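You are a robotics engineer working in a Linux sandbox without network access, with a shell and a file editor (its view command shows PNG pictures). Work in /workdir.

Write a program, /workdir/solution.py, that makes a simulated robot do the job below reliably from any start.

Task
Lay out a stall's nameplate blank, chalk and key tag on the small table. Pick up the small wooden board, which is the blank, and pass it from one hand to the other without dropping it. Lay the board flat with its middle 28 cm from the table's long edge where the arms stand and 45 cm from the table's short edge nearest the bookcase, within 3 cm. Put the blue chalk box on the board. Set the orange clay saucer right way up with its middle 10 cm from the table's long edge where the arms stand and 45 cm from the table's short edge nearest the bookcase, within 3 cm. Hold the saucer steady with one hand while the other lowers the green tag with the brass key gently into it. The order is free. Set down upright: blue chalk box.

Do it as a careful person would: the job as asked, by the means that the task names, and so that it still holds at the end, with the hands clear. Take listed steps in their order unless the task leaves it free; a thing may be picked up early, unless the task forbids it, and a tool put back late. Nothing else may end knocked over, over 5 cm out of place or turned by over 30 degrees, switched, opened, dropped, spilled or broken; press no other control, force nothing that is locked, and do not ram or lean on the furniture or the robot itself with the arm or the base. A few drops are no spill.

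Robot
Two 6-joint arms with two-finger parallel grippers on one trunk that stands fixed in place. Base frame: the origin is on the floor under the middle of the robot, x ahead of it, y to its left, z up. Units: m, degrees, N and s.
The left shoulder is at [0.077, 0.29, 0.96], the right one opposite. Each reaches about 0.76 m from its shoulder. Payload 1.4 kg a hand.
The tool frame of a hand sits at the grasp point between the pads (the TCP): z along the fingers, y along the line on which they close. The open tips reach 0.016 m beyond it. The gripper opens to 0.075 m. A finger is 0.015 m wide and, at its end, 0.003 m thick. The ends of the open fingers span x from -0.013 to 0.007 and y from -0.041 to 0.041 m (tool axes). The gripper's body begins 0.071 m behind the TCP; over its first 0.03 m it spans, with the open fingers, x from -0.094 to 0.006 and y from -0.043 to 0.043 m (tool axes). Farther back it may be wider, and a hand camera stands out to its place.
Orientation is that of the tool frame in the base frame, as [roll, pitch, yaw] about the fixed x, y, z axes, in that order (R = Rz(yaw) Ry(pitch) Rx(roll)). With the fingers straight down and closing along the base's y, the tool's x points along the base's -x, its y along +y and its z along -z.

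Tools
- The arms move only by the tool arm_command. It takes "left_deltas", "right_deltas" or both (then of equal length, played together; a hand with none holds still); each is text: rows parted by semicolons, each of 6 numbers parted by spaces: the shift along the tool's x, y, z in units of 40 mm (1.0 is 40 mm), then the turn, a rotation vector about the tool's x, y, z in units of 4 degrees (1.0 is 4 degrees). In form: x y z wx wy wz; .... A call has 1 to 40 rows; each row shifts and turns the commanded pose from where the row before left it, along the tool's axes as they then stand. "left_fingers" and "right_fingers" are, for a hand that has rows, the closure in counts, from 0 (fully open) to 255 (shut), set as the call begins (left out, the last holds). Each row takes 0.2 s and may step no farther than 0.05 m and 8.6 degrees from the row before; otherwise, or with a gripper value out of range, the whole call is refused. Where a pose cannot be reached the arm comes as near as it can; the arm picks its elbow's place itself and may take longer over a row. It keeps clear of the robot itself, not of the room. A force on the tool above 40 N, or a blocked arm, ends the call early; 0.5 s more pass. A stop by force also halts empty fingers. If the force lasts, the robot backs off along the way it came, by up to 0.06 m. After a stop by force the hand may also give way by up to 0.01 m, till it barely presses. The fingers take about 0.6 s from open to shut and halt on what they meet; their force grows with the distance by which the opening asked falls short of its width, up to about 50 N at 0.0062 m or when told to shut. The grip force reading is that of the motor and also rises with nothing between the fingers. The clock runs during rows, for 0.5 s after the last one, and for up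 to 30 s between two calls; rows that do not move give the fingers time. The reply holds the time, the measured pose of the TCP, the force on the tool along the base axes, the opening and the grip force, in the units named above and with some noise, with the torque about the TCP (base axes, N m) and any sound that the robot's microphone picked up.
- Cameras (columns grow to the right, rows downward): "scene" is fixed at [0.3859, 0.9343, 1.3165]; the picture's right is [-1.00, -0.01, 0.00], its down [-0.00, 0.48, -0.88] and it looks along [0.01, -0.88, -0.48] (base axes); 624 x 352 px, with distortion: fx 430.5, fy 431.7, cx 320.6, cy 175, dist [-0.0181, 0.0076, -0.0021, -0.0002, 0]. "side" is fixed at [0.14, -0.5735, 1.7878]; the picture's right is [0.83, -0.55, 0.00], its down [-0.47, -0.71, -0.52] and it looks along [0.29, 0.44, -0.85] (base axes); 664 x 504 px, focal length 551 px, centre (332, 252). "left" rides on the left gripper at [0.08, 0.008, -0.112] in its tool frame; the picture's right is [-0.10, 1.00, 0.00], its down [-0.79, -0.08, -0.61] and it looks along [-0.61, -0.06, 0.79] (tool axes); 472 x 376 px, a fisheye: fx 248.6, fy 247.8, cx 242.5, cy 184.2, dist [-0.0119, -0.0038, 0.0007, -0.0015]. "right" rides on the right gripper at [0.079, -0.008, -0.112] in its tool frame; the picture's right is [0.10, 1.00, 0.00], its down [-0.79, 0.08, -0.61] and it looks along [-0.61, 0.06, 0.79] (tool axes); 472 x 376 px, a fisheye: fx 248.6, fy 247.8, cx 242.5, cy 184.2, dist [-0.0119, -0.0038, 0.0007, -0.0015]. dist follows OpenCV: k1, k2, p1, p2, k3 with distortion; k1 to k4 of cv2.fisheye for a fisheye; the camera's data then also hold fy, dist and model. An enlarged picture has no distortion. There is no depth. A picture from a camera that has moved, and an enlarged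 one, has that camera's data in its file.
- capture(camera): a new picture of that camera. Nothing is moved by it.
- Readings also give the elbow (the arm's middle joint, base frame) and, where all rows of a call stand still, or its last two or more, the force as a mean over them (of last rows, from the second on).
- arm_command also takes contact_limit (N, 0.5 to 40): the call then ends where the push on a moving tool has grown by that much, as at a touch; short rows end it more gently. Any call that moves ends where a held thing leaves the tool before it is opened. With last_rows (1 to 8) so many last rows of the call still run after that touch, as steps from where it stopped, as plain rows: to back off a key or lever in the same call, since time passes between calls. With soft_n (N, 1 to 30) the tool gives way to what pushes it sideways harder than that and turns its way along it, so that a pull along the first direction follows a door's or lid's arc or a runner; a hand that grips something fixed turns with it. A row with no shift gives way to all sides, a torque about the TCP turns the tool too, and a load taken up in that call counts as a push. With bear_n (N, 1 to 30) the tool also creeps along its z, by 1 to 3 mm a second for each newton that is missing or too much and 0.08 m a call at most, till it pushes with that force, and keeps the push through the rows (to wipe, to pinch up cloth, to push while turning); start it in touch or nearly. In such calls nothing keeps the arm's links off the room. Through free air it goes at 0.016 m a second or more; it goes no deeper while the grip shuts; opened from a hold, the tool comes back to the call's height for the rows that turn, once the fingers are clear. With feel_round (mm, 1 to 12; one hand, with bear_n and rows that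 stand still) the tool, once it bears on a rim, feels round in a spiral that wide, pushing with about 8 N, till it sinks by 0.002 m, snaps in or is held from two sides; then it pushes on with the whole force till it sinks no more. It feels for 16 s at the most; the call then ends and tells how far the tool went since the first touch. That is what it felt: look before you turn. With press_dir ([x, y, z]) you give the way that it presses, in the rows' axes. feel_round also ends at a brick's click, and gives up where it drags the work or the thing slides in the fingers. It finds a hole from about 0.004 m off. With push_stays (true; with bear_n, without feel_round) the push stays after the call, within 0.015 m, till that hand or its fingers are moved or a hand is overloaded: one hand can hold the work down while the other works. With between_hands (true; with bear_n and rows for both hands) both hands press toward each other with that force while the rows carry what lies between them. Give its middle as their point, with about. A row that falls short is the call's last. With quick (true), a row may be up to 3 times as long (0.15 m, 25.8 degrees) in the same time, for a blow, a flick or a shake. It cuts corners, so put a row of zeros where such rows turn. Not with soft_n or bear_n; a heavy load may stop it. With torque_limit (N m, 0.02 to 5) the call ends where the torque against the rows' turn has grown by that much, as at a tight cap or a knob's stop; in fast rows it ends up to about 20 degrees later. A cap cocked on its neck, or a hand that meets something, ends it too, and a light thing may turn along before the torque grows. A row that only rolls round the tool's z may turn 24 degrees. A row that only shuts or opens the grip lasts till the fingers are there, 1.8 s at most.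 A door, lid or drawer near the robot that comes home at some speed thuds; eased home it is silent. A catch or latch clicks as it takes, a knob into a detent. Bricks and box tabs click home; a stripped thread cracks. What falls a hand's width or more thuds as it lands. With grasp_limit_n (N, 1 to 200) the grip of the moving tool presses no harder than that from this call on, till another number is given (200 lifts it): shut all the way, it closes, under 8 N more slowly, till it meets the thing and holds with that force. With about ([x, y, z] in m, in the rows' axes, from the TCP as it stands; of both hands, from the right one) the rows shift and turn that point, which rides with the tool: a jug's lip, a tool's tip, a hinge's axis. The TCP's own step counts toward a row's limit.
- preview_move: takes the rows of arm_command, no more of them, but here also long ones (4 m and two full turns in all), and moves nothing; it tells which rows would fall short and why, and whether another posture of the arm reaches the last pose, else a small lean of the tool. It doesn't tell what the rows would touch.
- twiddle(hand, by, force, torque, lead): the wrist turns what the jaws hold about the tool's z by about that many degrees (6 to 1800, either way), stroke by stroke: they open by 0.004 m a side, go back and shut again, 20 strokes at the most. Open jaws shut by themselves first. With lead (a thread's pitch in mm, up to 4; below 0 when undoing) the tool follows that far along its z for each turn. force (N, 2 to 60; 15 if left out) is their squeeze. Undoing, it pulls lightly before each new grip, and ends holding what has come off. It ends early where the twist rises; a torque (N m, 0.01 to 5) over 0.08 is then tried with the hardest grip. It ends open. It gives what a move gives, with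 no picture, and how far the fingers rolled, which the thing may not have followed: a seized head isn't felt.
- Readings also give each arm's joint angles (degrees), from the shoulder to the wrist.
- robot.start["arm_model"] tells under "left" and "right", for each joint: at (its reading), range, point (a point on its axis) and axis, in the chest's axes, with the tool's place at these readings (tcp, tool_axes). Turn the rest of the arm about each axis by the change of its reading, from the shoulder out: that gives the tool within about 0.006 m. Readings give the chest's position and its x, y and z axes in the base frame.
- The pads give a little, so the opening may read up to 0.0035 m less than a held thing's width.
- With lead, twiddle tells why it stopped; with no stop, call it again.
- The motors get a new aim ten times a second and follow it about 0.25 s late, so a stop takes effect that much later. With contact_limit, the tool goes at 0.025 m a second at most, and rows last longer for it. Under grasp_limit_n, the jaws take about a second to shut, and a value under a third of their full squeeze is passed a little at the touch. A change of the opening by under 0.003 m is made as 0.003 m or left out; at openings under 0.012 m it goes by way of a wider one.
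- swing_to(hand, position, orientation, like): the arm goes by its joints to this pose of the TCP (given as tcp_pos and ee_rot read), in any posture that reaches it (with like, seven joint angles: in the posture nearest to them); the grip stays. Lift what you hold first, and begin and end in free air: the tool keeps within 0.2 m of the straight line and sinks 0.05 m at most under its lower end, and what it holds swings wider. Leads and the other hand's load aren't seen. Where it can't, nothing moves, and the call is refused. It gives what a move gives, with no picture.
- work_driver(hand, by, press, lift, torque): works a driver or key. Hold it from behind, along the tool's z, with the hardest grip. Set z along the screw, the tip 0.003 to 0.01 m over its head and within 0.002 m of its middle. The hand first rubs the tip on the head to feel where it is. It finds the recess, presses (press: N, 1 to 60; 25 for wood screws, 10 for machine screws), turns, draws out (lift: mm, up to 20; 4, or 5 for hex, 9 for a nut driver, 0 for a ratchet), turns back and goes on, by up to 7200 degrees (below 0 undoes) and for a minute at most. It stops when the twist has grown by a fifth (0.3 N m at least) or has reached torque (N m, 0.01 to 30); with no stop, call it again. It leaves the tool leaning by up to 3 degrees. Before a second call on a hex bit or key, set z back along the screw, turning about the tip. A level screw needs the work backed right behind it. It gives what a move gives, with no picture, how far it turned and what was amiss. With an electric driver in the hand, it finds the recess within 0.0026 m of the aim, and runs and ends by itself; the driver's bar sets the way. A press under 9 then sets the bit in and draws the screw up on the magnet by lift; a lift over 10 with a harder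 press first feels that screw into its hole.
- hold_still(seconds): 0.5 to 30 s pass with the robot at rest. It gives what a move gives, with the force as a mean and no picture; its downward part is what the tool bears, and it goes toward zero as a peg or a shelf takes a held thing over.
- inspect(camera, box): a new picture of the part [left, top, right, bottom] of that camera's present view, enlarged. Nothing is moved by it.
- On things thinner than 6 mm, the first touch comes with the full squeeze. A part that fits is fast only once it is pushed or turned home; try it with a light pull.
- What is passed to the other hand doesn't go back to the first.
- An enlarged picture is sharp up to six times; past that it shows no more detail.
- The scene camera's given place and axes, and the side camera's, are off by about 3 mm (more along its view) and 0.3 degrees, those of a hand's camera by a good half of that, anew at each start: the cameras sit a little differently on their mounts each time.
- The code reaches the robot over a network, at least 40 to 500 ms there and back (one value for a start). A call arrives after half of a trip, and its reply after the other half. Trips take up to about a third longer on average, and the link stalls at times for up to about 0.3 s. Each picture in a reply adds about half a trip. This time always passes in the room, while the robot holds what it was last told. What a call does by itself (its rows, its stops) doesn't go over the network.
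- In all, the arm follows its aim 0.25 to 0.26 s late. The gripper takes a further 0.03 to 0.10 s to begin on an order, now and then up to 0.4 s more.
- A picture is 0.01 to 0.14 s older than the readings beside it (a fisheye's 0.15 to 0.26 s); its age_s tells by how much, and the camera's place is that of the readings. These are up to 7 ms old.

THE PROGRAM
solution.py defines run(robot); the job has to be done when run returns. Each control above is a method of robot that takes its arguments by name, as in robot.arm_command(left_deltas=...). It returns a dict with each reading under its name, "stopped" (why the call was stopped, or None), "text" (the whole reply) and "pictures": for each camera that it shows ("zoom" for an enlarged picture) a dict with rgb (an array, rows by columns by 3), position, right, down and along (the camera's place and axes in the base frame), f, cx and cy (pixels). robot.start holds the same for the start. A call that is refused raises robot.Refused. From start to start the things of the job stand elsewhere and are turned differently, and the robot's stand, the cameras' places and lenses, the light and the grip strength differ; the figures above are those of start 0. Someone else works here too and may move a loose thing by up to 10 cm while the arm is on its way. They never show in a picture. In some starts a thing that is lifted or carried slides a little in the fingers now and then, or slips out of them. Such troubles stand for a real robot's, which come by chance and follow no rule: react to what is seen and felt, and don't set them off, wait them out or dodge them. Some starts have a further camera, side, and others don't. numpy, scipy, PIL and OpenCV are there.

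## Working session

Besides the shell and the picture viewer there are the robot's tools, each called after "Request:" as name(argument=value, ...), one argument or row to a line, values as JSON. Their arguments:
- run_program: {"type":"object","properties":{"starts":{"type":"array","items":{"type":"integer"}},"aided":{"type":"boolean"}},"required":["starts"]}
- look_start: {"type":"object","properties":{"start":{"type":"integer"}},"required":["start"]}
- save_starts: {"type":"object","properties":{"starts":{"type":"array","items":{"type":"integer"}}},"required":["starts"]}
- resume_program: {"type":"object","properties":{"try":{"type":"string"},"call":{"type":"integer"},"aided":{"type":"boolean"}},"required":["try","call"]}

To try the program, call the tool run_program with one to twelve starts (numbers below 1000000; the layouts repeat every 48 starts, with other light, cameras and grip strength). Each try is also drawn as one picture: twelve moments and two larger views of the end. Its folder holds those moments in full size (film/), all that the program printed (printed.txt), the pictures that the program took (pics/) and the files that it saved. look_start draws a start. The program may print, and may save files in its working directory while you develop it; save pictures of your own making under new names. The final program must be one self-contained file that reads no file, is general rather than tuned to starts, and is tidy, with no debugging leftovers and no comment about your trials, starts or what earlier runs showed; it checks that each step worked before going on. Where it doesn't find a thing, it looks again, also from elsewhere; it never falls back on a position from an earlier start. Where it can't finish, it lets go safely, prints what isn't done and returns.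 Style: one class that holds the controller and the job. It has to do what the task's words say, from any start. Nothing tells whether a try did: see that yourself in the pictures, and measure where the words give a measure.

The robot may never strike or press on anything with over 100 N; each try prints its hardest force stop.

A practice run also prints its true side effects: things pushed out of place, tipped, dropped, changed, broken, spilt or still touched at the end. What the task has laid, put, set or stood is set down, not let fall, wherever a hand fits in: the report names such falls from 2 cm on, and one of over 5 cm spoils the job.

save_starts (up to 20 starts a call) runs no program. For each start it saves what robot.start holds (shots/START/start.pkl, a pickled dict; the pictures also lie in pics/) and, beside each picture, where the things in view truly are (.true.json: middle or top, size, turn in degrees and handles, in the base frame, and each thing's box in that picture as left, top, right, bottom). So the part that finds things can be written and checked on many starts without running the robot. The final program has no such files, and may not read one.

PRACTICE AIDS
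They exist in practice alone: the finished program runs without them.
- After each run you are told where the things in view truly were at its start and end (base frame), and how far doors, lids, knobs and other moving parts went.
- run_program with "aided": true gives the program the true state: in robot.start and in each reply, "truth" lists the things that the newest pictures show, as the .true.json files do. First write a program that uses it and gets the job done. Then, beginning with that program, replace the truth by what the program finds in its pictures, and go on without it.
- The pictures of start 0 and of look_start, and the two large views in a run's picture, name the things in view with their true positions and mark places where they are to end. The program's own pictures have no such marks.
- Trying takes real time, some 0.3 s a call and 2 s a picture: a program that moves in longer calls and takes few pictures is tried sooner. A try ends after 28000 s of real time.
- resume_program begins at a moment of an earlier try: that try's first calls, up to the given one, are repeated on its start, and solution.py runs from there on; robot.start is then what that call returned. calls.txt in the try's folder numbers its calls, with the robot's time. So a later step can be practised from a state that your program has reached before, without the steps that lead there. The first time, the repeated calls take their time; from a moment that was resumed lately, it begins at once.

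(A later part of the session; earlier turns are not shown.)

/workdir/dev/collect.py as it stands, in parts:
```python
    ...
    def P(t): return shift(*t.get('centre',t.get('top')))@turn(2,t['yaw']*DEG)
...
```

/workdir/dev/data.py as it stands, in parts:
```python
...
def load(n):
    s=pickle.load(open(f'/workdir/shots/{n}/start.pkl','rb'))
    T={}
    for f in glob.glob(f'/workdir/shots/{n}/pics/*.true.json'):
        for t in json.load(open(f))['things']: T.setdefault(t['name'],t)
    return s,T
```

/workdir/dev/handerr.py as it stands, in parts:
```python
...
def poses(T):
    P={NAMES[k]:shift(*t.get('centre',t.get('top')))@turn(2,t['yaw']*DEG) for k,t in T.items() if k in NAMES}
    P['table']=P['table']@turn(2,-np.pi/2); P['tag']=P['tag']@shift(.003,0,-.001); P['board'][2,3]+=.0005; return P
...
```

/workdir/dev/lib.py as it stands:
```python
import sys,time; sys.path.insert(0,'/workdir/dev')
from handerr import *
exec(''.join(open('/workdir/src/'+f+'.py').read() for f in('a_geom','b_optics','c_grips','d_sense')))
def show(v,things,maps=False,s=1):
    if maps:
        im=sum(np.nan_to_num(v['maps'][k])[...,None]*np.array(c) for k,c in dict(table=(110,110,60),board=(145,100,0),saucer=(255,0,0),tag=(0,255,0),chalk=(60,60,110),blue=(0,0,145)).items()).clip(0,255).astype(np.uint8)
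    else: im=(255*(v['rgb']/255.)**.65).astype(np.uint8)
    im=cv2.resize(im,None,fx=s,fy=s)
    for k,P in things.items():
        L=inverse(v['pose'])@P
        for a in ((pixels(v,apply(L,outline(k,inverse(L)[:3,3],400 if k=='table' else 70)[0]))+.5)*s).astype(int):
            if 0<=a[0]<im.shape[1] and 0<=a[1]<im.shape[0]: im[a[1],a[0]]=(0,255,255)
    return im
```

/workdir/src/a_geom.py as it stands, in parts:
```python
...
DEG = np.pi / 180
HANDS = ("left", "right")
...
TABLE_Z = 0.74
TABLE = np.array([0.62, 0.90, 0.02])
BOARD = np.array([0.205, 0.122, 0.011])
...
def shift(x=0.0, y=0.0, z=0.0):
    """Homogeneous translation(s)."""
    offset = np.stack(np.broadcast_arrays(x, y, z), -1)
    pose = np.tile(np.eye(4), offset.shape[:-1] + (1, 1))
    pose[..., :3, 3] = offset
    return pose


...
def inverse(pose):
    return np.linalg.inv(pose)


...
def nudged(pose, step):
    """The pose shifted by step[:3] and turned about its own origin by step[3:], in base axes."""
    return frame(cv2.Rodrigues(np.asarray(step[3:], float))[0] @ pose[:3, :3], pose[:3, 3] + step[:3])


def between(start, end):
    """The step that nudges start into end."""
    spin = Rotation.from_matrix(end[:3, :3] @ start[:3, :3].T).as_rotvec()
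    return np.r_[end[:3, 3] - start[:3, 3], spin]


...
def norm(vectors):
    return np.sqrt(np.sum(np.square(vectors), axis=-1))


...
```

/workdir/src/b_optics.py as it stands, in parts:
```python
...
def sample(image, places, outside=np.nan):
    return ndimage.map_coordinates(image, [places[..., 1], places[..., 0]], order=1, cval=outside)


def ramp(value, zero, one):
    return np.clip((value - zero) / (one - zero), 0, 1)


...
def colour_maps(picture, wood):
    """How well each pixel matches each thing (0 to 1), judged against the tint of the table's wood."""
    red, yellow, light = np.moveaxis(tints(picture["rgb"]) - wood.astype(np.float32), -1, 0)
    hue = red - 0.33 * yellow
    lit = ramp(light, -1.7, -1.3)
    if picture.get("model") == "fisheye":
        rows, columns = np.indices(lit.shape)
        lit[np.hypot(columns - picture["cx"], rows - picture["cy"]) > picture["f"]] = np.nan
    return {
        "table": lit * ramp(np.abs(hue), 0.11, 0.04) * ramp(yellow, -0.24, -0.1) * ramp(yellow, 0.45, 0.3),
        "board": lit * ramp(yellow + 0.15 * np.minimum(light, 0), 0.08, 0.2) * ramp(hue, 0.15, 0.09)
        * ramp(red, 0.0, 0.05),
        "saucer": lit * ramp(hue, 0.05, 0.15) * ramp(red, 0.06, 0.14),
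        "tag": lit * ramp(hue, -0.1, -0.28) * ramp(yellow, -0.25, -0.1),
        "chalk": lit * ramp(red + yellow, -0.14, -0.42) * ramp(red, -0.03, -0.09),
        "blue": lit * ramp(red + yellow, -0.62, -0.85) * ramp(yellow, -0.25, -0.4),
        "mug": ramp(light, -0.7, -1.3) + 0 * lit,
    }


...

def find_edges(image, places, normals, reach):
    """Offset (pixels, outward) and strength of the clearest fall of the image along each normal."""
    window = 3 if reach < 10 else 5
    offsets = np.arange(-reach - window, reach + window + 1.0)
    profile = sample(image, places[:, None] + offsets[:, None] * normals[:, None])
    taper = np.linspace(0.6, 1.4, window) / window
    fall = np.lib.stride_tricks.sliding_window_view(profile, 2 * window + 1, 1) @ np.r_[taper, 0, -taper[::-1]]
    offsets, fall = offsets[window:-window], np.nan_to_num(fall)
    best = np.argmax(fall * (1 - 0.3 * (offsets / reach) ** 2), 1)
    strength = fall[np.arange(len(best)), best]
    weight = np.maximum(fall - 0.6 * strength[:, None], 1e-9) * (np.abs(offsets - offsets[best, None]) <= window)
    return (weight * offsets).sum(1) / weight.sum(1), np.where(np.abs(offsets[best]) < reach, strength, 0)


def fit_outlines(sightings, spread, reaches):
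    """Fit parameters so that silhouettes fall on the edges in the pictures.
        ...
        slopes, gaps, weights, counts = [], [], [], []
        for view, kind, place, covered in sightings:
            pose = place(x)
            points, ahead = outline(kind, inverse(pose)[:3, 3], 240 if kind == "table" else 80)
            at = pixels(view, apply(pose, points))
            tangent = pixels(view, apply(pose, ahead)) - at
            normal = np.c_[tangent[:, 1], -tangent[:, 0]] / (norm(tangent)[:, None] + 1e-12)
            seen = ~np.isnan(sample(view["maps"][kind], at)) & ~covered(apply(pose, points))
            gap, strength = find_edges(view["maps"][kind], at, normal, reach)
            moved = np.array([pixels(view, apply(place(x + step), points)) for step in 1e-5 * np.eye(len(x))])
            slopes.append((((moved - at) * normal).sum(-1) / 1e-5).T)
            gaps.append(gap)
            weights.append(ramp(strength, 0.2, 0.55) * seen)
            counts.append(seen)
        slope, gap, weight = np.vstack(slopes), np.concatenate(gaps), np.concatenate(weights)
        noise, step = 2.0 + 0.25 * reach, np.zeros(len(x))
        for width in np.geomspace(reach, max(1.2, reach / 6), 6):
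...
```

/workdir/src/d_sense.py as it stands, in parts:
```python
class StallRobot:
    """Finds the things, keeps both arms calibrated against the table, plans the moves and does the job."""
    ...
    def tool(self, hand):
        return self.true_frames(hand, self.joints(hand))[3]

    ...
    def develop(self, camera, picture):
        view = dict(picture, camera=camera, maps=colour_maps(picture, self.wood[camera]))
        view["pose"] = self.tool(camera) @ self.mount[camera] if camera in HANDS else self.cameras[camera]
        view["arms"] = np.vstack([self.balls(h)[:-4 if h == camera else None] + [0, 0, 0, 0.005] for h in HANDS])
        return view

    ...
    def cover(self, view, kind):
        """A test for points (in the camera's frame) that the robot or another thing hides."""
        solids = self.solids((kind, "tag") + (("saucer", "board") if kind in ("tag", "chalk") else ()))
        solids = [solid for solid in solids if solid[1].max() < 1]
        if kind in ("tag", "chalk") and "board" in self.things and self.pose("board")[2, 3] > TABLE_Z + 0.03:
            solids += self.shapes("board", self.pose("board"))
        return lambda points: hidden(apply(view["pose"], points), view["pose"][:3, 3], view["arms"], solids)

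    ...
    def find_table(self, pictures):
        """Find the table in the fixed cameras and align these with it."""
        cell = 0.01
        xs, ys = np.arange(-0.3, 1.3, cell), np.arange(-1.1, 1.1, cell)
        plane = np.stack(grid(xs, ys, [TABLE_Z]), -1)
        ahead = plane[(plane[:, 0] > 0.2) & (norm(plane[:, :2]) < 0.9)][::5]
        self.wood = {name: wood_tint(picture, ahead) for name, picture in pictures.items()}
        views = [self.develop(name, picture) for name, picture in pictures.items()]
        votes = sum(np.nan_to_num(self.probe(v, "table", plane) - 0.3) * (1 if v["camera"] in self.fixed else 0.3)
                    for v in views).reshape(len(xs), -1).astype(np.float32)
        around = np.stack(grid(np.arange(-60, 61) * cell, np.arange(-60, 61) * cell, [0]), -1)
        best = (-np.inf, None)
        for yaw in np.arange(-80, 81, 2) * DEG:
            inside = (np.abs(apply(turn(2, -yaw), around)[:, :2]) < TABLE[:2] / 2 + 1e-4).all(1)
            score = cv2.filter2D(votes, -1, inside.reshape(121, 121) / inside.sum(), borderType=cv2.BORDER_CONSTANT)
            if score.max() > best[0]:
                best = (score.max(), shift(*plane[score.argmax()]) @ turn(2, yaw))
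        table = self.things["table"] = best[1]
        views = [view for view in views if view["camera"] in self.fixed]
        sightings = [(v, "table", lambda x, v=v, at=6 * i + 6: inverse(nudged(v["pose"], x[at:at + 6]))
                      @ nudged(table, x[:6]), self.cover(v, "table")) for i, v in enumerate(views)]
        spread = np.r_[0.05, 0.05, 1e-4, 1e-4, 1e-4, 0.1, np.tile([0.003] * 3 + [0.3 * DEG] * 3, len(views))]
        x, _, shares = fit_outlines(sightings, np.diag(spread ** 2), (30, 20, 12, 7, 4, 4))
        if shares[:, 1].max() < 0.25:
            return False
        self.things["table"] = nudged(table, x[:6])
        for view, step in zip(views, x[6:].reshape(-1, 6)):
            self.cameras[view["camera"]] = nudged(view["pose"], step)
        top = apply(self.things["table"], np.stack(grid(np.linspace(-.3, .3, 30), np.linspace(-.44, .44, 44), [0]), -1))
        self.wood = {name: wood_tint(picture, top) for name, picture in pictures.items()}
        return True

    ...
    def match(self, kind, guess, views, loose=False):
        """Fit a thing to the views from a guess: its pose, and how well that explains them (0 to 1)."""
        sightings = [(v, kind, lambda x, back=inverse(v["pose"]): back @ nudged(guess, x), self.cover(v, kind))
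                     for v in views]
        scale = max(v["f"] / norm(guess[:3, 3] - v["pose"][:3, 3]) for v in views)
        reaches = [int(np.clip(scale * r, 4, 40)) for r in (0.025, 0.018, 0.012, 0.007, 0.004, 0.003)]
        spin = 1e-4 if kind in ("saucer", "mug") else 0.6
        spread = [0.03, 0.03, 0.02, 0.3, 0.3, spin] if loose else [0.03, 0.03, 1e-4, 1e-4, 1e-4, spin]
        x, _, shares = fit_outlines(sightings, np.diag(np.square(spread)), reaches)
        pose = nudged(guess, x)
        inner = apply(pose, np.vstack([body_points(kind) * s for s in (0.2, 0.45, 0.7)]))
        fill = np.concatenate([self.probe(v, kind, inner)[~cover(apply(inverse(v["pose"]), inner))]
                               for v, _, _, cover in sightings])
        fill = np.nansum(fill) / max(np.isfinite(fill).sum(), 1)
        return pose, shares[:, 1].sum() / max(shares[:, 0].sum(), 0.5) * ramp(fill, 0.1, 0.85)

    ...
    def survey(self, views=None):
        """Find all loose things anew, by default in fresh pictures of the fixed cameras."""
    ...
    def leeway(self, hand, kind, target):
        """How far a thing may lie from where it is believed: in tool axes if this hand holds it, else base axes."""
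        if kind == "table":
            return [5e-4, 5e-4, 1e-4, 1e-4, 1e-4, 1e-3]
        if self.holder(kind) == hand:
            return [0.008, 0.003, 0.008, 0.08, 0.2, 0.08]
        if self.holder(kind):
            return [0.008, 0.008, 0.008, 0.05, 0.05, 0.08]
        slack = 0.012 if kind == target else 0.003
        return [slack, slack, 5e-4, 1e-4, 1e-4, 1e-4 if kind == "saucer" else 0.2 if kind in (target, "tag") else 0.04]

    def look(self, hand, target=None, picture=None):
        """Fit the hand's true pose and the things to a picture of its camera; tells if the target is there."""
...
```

View /workdir/dev/m.png

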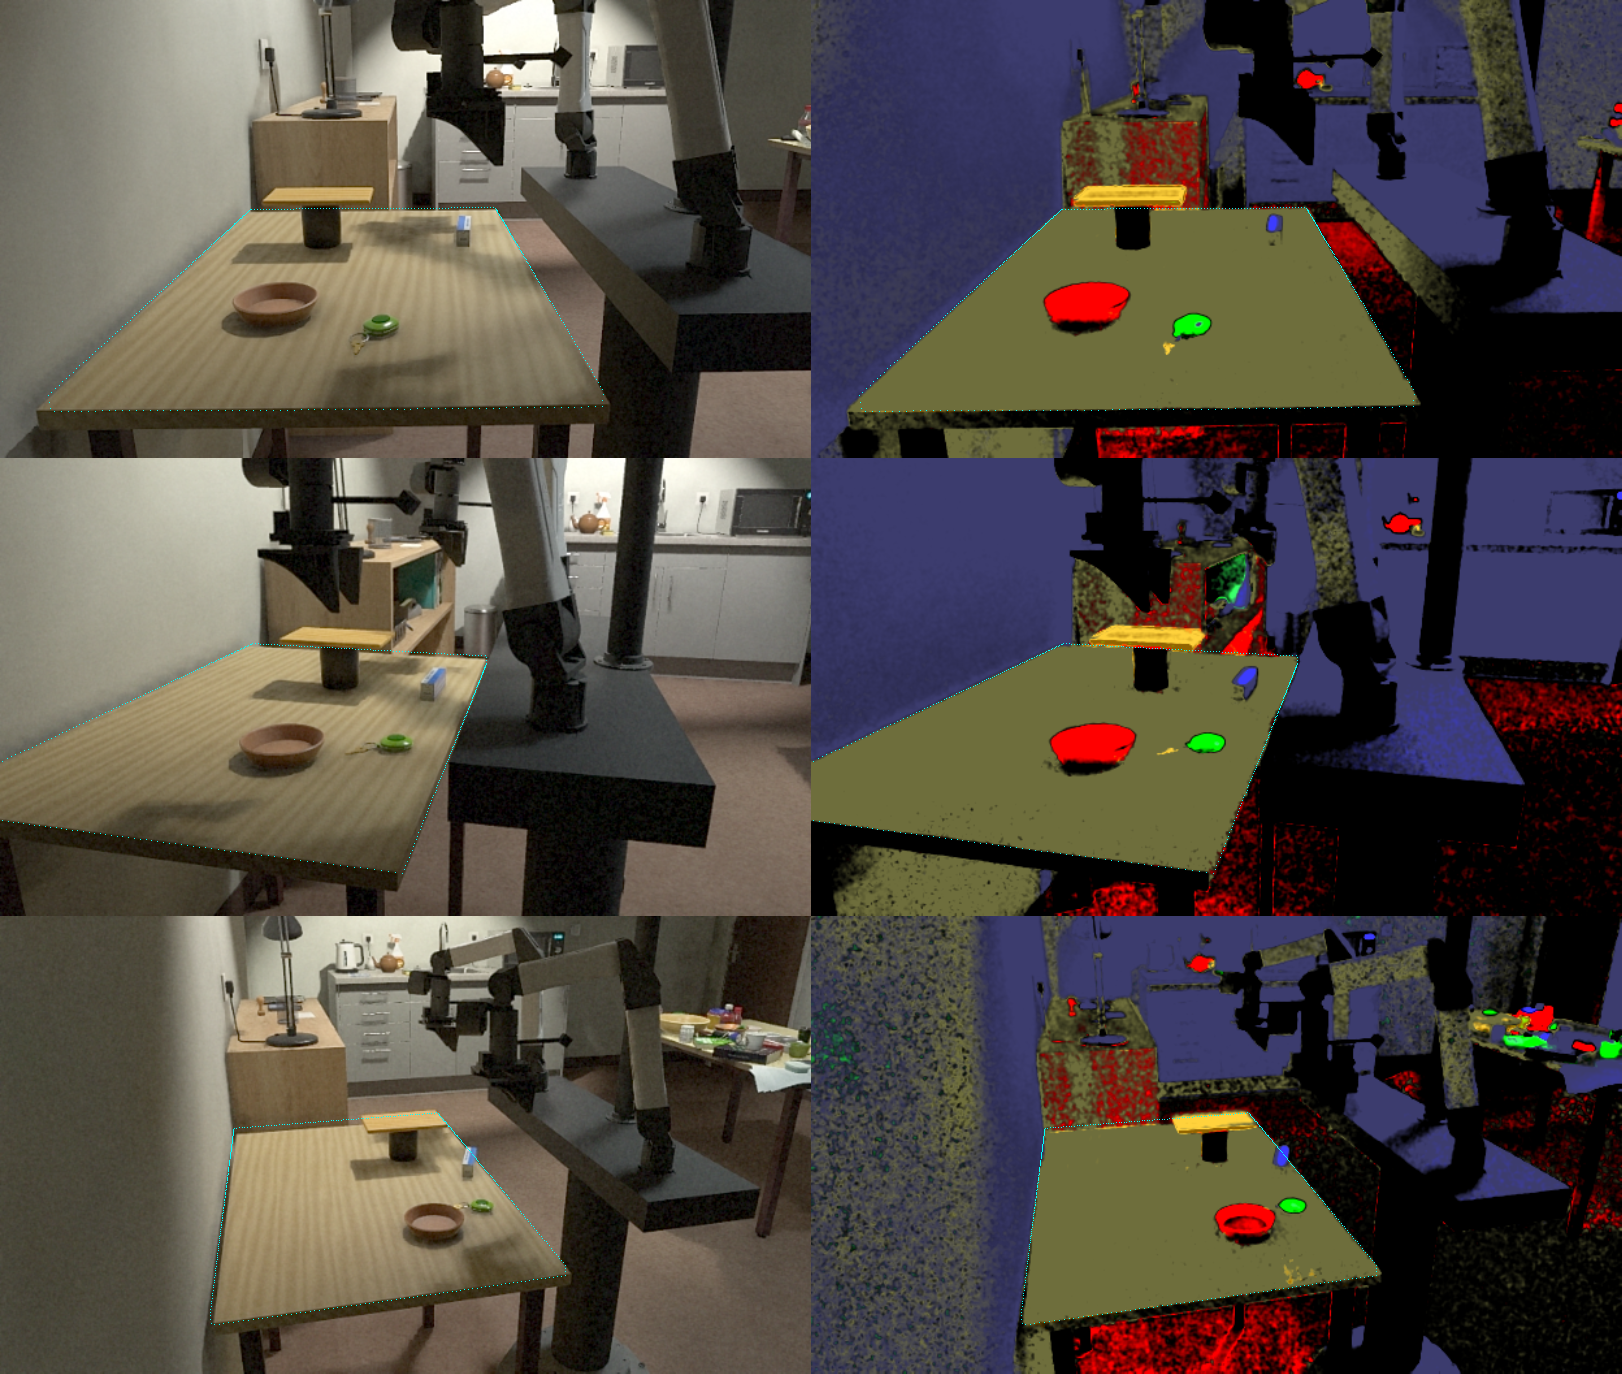

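```bash
cd /workdir; cat > dev/ed.py <<'E'
import re
def sub(f,old,new):
    p='/workdir/src/'+f+'.py'; s=open(p).read(); assert s.count(old)==1,(f,s.count(old),old); open(p,'w').write(s.replace(old,new))
def func(f,name,new):
    """replace a whole def"""
    p='/workdir/src/'+f+'.py'; L=open(p).read().split('\n')
    i=[k for k,l in enumerate(L) if re.match(r'(    )?def %s\('%name,l)]; assert len(i)==1,(name,i); i=i[0]
    ind=len(L[i])-len(L[i].lstrip()); j=i+1
    while j<len(L) and (not L[j].strip() or len(L[j])-len(L[j].lstrip())>ind): j+=1
    while not L[j-1].strip(): j-=1
    L[i:j+(not new.strip())]=new.strip('\n').split('\n') if new.strip() else []; open(p,'w').write('\n'.join(L))
E
cd dev; python3 - <<'E'
from ed import *
func('b_optics','find_edges','''
def find_edges(view, kind, places, normals, reach):
    """Offset (pixels, outward) and strength of the edge at which a thing's colour ends, along each normal."""
    window = 3 if reach < 10 else 5
    offsets = np.arange(-reach - window, reach + window + 1.0)
    lines = places[:, None] + offsets[:, None] * normals[:, None]
    spans = np.lib.stride_tricks.sliding_window_view(sample(view["maps"][kind], lines), 2 * window + 1, 1)
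    inside = spans[..., :window].mean(-1)
    fall = np.nan_to_num(inside - spans[..., -window:].mean(-1) * (0.7 if kind == "table" and reach < 10 else 1))
    offsets, score = offsets[window:-window], np.maximum(fall, 0)
    peak = score
    if reach < 10:
        colour = np.stack([sample(layer, lines) for layer in view["soft"]], -1)
        peak = np.nan_to_num(norm(colour[:, window + 1:1 - window] - colour[:, window - 1:-window - 1]))
        score, fall = score * peak, ndimage.maximum_filter1d(fall, 5, axis=1) * ramp(peak, 3, 10)
    best = np.argmax(score * (1 - 0.3 * (offsets / reach) ** 2), 1)
    each = np.arange(len(best))
    weight = np.maximum(peak - 0.6 * peak[each, best, None], 1e-9) * (np.abs(offsets - offsets[best, None]) < window)
    return (weight * offsets).sum(1) / weight.sum(1), np.where(np.abs(offsets[best]) < reach, fall[each, best], 0)
''')
sub('b_optics','find_edges(view["maps"][kind], at','find_edges(view, kind, at')
sub('b_optics','''    if kind == "table":
        return (corners - [0, 0, 0.5]) * TABLE
    return corners * {"board"''','''    return corners * {"table": TABLE, "board"''')
sub('a_geom','0.90, 0.02]','0.90, 0.0]')
sub('b_optics','"saucer": lit * ramp(hue, 0.05, 0.15) * ramp(red, 0.06, 0.14),','"saucer": ramp(light + 0 * lit, -2.1, -1.7) * ramp(hue, 0.05, 0.14) * ramp(red, 0.03, 0.11),')
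sub('d_sense','''        view["pose"] = self.tool(camera) @ self.mount[camera] if''','''        view["soft"] = cv2.split(cv2.GaussianBlur(picture["rgb"].astype(np.float32), (0, 0), 0.7))
        view["pose"] = self.tool(camera) @ self.mount[camera] if''')
sub('d_sense','''        views = [view for view in views if view["camera"] in self.fixed]
        sightings = [(v, "table", lambda x, v=v, at=6 * i + 6: inverse(nudged(v["pose"], x[at:at + 6]))
                      @ nudged(table, x[:6]), self.cover(v, "table")) for i, v in enumerate(views)]
        spread = np.r_[0.05, 0.05, 1e-4, 1e-4, 1e-4, 0.1, np.tile([0.003] * 3 + [0.3 * DEG] * 3, len(views))]
        x, _, shares = fit_outlines(sightings, np.diag(spread ** 2), (30, 20, 12, 7, 4, 4))
        if shares[:, 1].max() < 0.25:
            return False
        self.things["table"] = nudged(table, x[:6])
        for view, step in zip(views, x[6:].reshape(-1, 6)):
            self.cameras[view["camera"]] = nudged(view["pose"], step)
''','''        sightings, spread = [], [0.05, 0.05, 1e-4, 1e-4, 1e-4, 0.1]
        for view in views:
            pivot = self.tool(view["camera"]) if view["camera"] in HANDS else view["pose"]
            sightings.append((view, "table", lambda x, at=len(spread), pivot=pivot, back=inverse(view["pose"]) @ pivot:
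                              back @ inverse(nudged(pivot, x[at:at + 6])) @ nudged(table, x[:6]),
                              self.cover(view, "table")))
            spread += [0.005] * 3 + [3 * DEG] * 3 if view["camera"] in HANDS else [0.003] * 3 + [0.25 * DEG] * 3
        x, _, shares = fit_outlines(sightings, np.diag(np.square(spread)), (34, 24, 14, 8, 5, 4))
        if shares[:, 1].max() < 0.25:
            return False
        self.things["table"] = nudged(table, x[:6])
        for view, step in zip(views, x[6:].reshape(-1, 6)):
            if view["camera"] in self.fixed:
                self.cameras[view["camera"]] = nudged(view["pose"], step)
''')
sub('d_sense','"""Find the table in the fixed cameras and align these with it."""','"""Find the table in all cameras and align the fixed ones with it."""')
sub('d_sense','''        spread = [0.03, 0.03, 0.02, 0.3, 0.3, spin] if loose else [0.03, 0.03, 1e-4, 1e-4, 1e-4, spin]
''','''        slack = 0.005 if kind == "mug" else 0.03
        spread = [slack, slack] + ([0.02, 0.3, 0.3] if loose else [1e-4] * 3) + [spin]
''')
E
cat > vistest.py <<'E'
from lib import *
StallRobot.close_up=lambda s,v,p,r: v
noside=int(sys.argv[2]); E={}
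for n in eval(sys.argv[1]):
    S,T=load(n); P=poses(T)
    if noside: del S['pictures']['side']
    class R: start=S
    t=time.time(); b=StallRobot(R); ok=b.find_table(S['pictures']); V=[b.develop(c,S['pictures'][c]) for c in b.fixed]
    for h in HANDS: b.look(h,picture=S['pictures'][h]); V.append(b.latest)
    b.survey(V)
    P['mug']=shift(z=-.053)@P['board']; out=''; bad=not ok
    for k in P:
        if k not in b.things: out+=f' {k} MISSING'; bad=1; continue
        e=between(P[k],b.things[k] if k=='table' else P['table']@inverse(b.things['table'])@b.things[k])*U; a=(e[5]+90)%180-90 if k not in('saucer','mug') else 0
        sc=b.match(k,b.things[k],V)[1] if k!='table' else 0; E.setdefault(k,[]).append((norm(e[:3]),abs(a),sc*100))
        out+=f' {k[:3]} {norm(e[:3]):.0f}/{a:.0f}/{sc:.2f}'; bad|=norm(e[:3])>14 or (abs(a)>8 and k!='tag')
    if bad: print(n,out,len(b.handle_ways),round(time.time()-t,1),flush=True)
for k in E: print(k,np.percentile(E[k],[0,10,50,90,100],axis=0).T.round(1).tolist())
E
export OMP_NUM_THREADS=1 OPENBLAS_NUM_THREADS=1; (timeout 560 python3 vistest.py "range(0,60,2)" 0 > /tmp/a.txt 2>&1 & timeout 560 python3 vistest.py "range(20,60)" 1 > /tmp/b.txt 2>&1; wait); tail -16 /tmp/a.txt; echo; tail -18 /tmp/b.txt
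```

```text
4  boa 5/1/0.86 tab 4/0/0.00 chalk MISSING sau 2/0/0.94 tag 2/10/0.98 mug 6/0/0.60 5 8.8
58  boa 16/0/0.93 tab 8/0/0.00 cha 5/-3/0.82 sau 6/0/0.82 tag 6/-18/0.87 mug 18/0/0.80 5 8.2
board [[0.3, 0.8, 2.1, 4.9, 15.5], [0.0, 0.0, 0.2, 1.2, 1.4], [71.1, 86.7, 94.9, 97.7, 98.5]]
table [[0.2, 1.6, 4.0, 7.7, 8.4], [0.0, 0.0, 0.1, 0.1, 0.3], [0.0, 0.0, 0.0, 0.0, 0.0]]
chalk [[0.1, 0.9, 2.7, 4.8, 5.5], [0.0, 0.1, 0.5, 1.9, 3.4], [46.3, 78.0, 89.5, 97.2, 99.3]]
saucer [[1.6, 1.8, 2.8, 4.5, 6.1], [0.0, 0.0, 0.0, 0.0, 0.0], [82.3, 90.9, 94.7, 97.8, 98.8]]
tag [[0.2, 1.1, 2.9, 6.2, 8.0], [0.3, 2.5, 9.9, 27.7, 81.1], [83.6, 87.7, 95.9, 98.9, 100.0]]
mug [[1.2, 2.1, 4.1, 8.1, 18.3], [0.0, 0.0, 0.0, 0.0, 0.0], [55.7, 62.3, 75.4, 83.5, 89.4]]

29  boa 6/6/0.87 tab 8/-0/0.00 cha 4/-11/0.64 sau 4/0/0.96 tag 5/-54/0.83 mug 8/0/0.63 9 7.8
52  boa 0/0/0.89 tab 7/-0/0.00 chalk MISSING sau 3/0/0.92 tag 3/-4/0.97 mug 2/0/0.69 8 7.5
53  boa 7/-0/0.90 tab 16/1/0.00 cha 10/-0/0.90 sau 7/0/0.88 tag 10/-84/0.90 mug 10/0/0.80 9 7.0
board [[0.3, 1.4, 3.2, 5.8, 8.7], [0.0, 0.1, 0.6, 1.7, 5.6], [66.4, 84.0, 92.5, 97.9, 99.4]]
table [[0.5, 1.2, 3.7, 8.0, 15.8], [0.0, 0.0, 0.2, 0.5, 0.9], [0.0, 0.0, 0.0, 0.0, 0.0]]
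chalk [[0.4, 0.9, 2.3, 5.2, 10.4], [0.1, 0.2, 0.5, 1.9, 11.1], [63.8, 77.1, 90.8, 99.1, 100.0]]
saucer [[0.8, 1.1, 2.6, 5.1, 8.3], [0.0, 0.0, 0.0, 0.0, 0.0], [76.0, 89.0, 93.3, 96.0, 97.9]]
tag [[0.1, 0.7, 2.7, 5.4, 9.8], [1.1, 3.6, 12.1, 56.7, 83.7], [75.6, 84.8, 95.7, 98.8, 100.0]]
mug [[1.3, 1.7, 4.3, 7.0, 11.3], [0.0, 0.0, 0.0, 0.0, 0.0], [56.0, 64.5, 76.7, 92.3, 98.4]]
```

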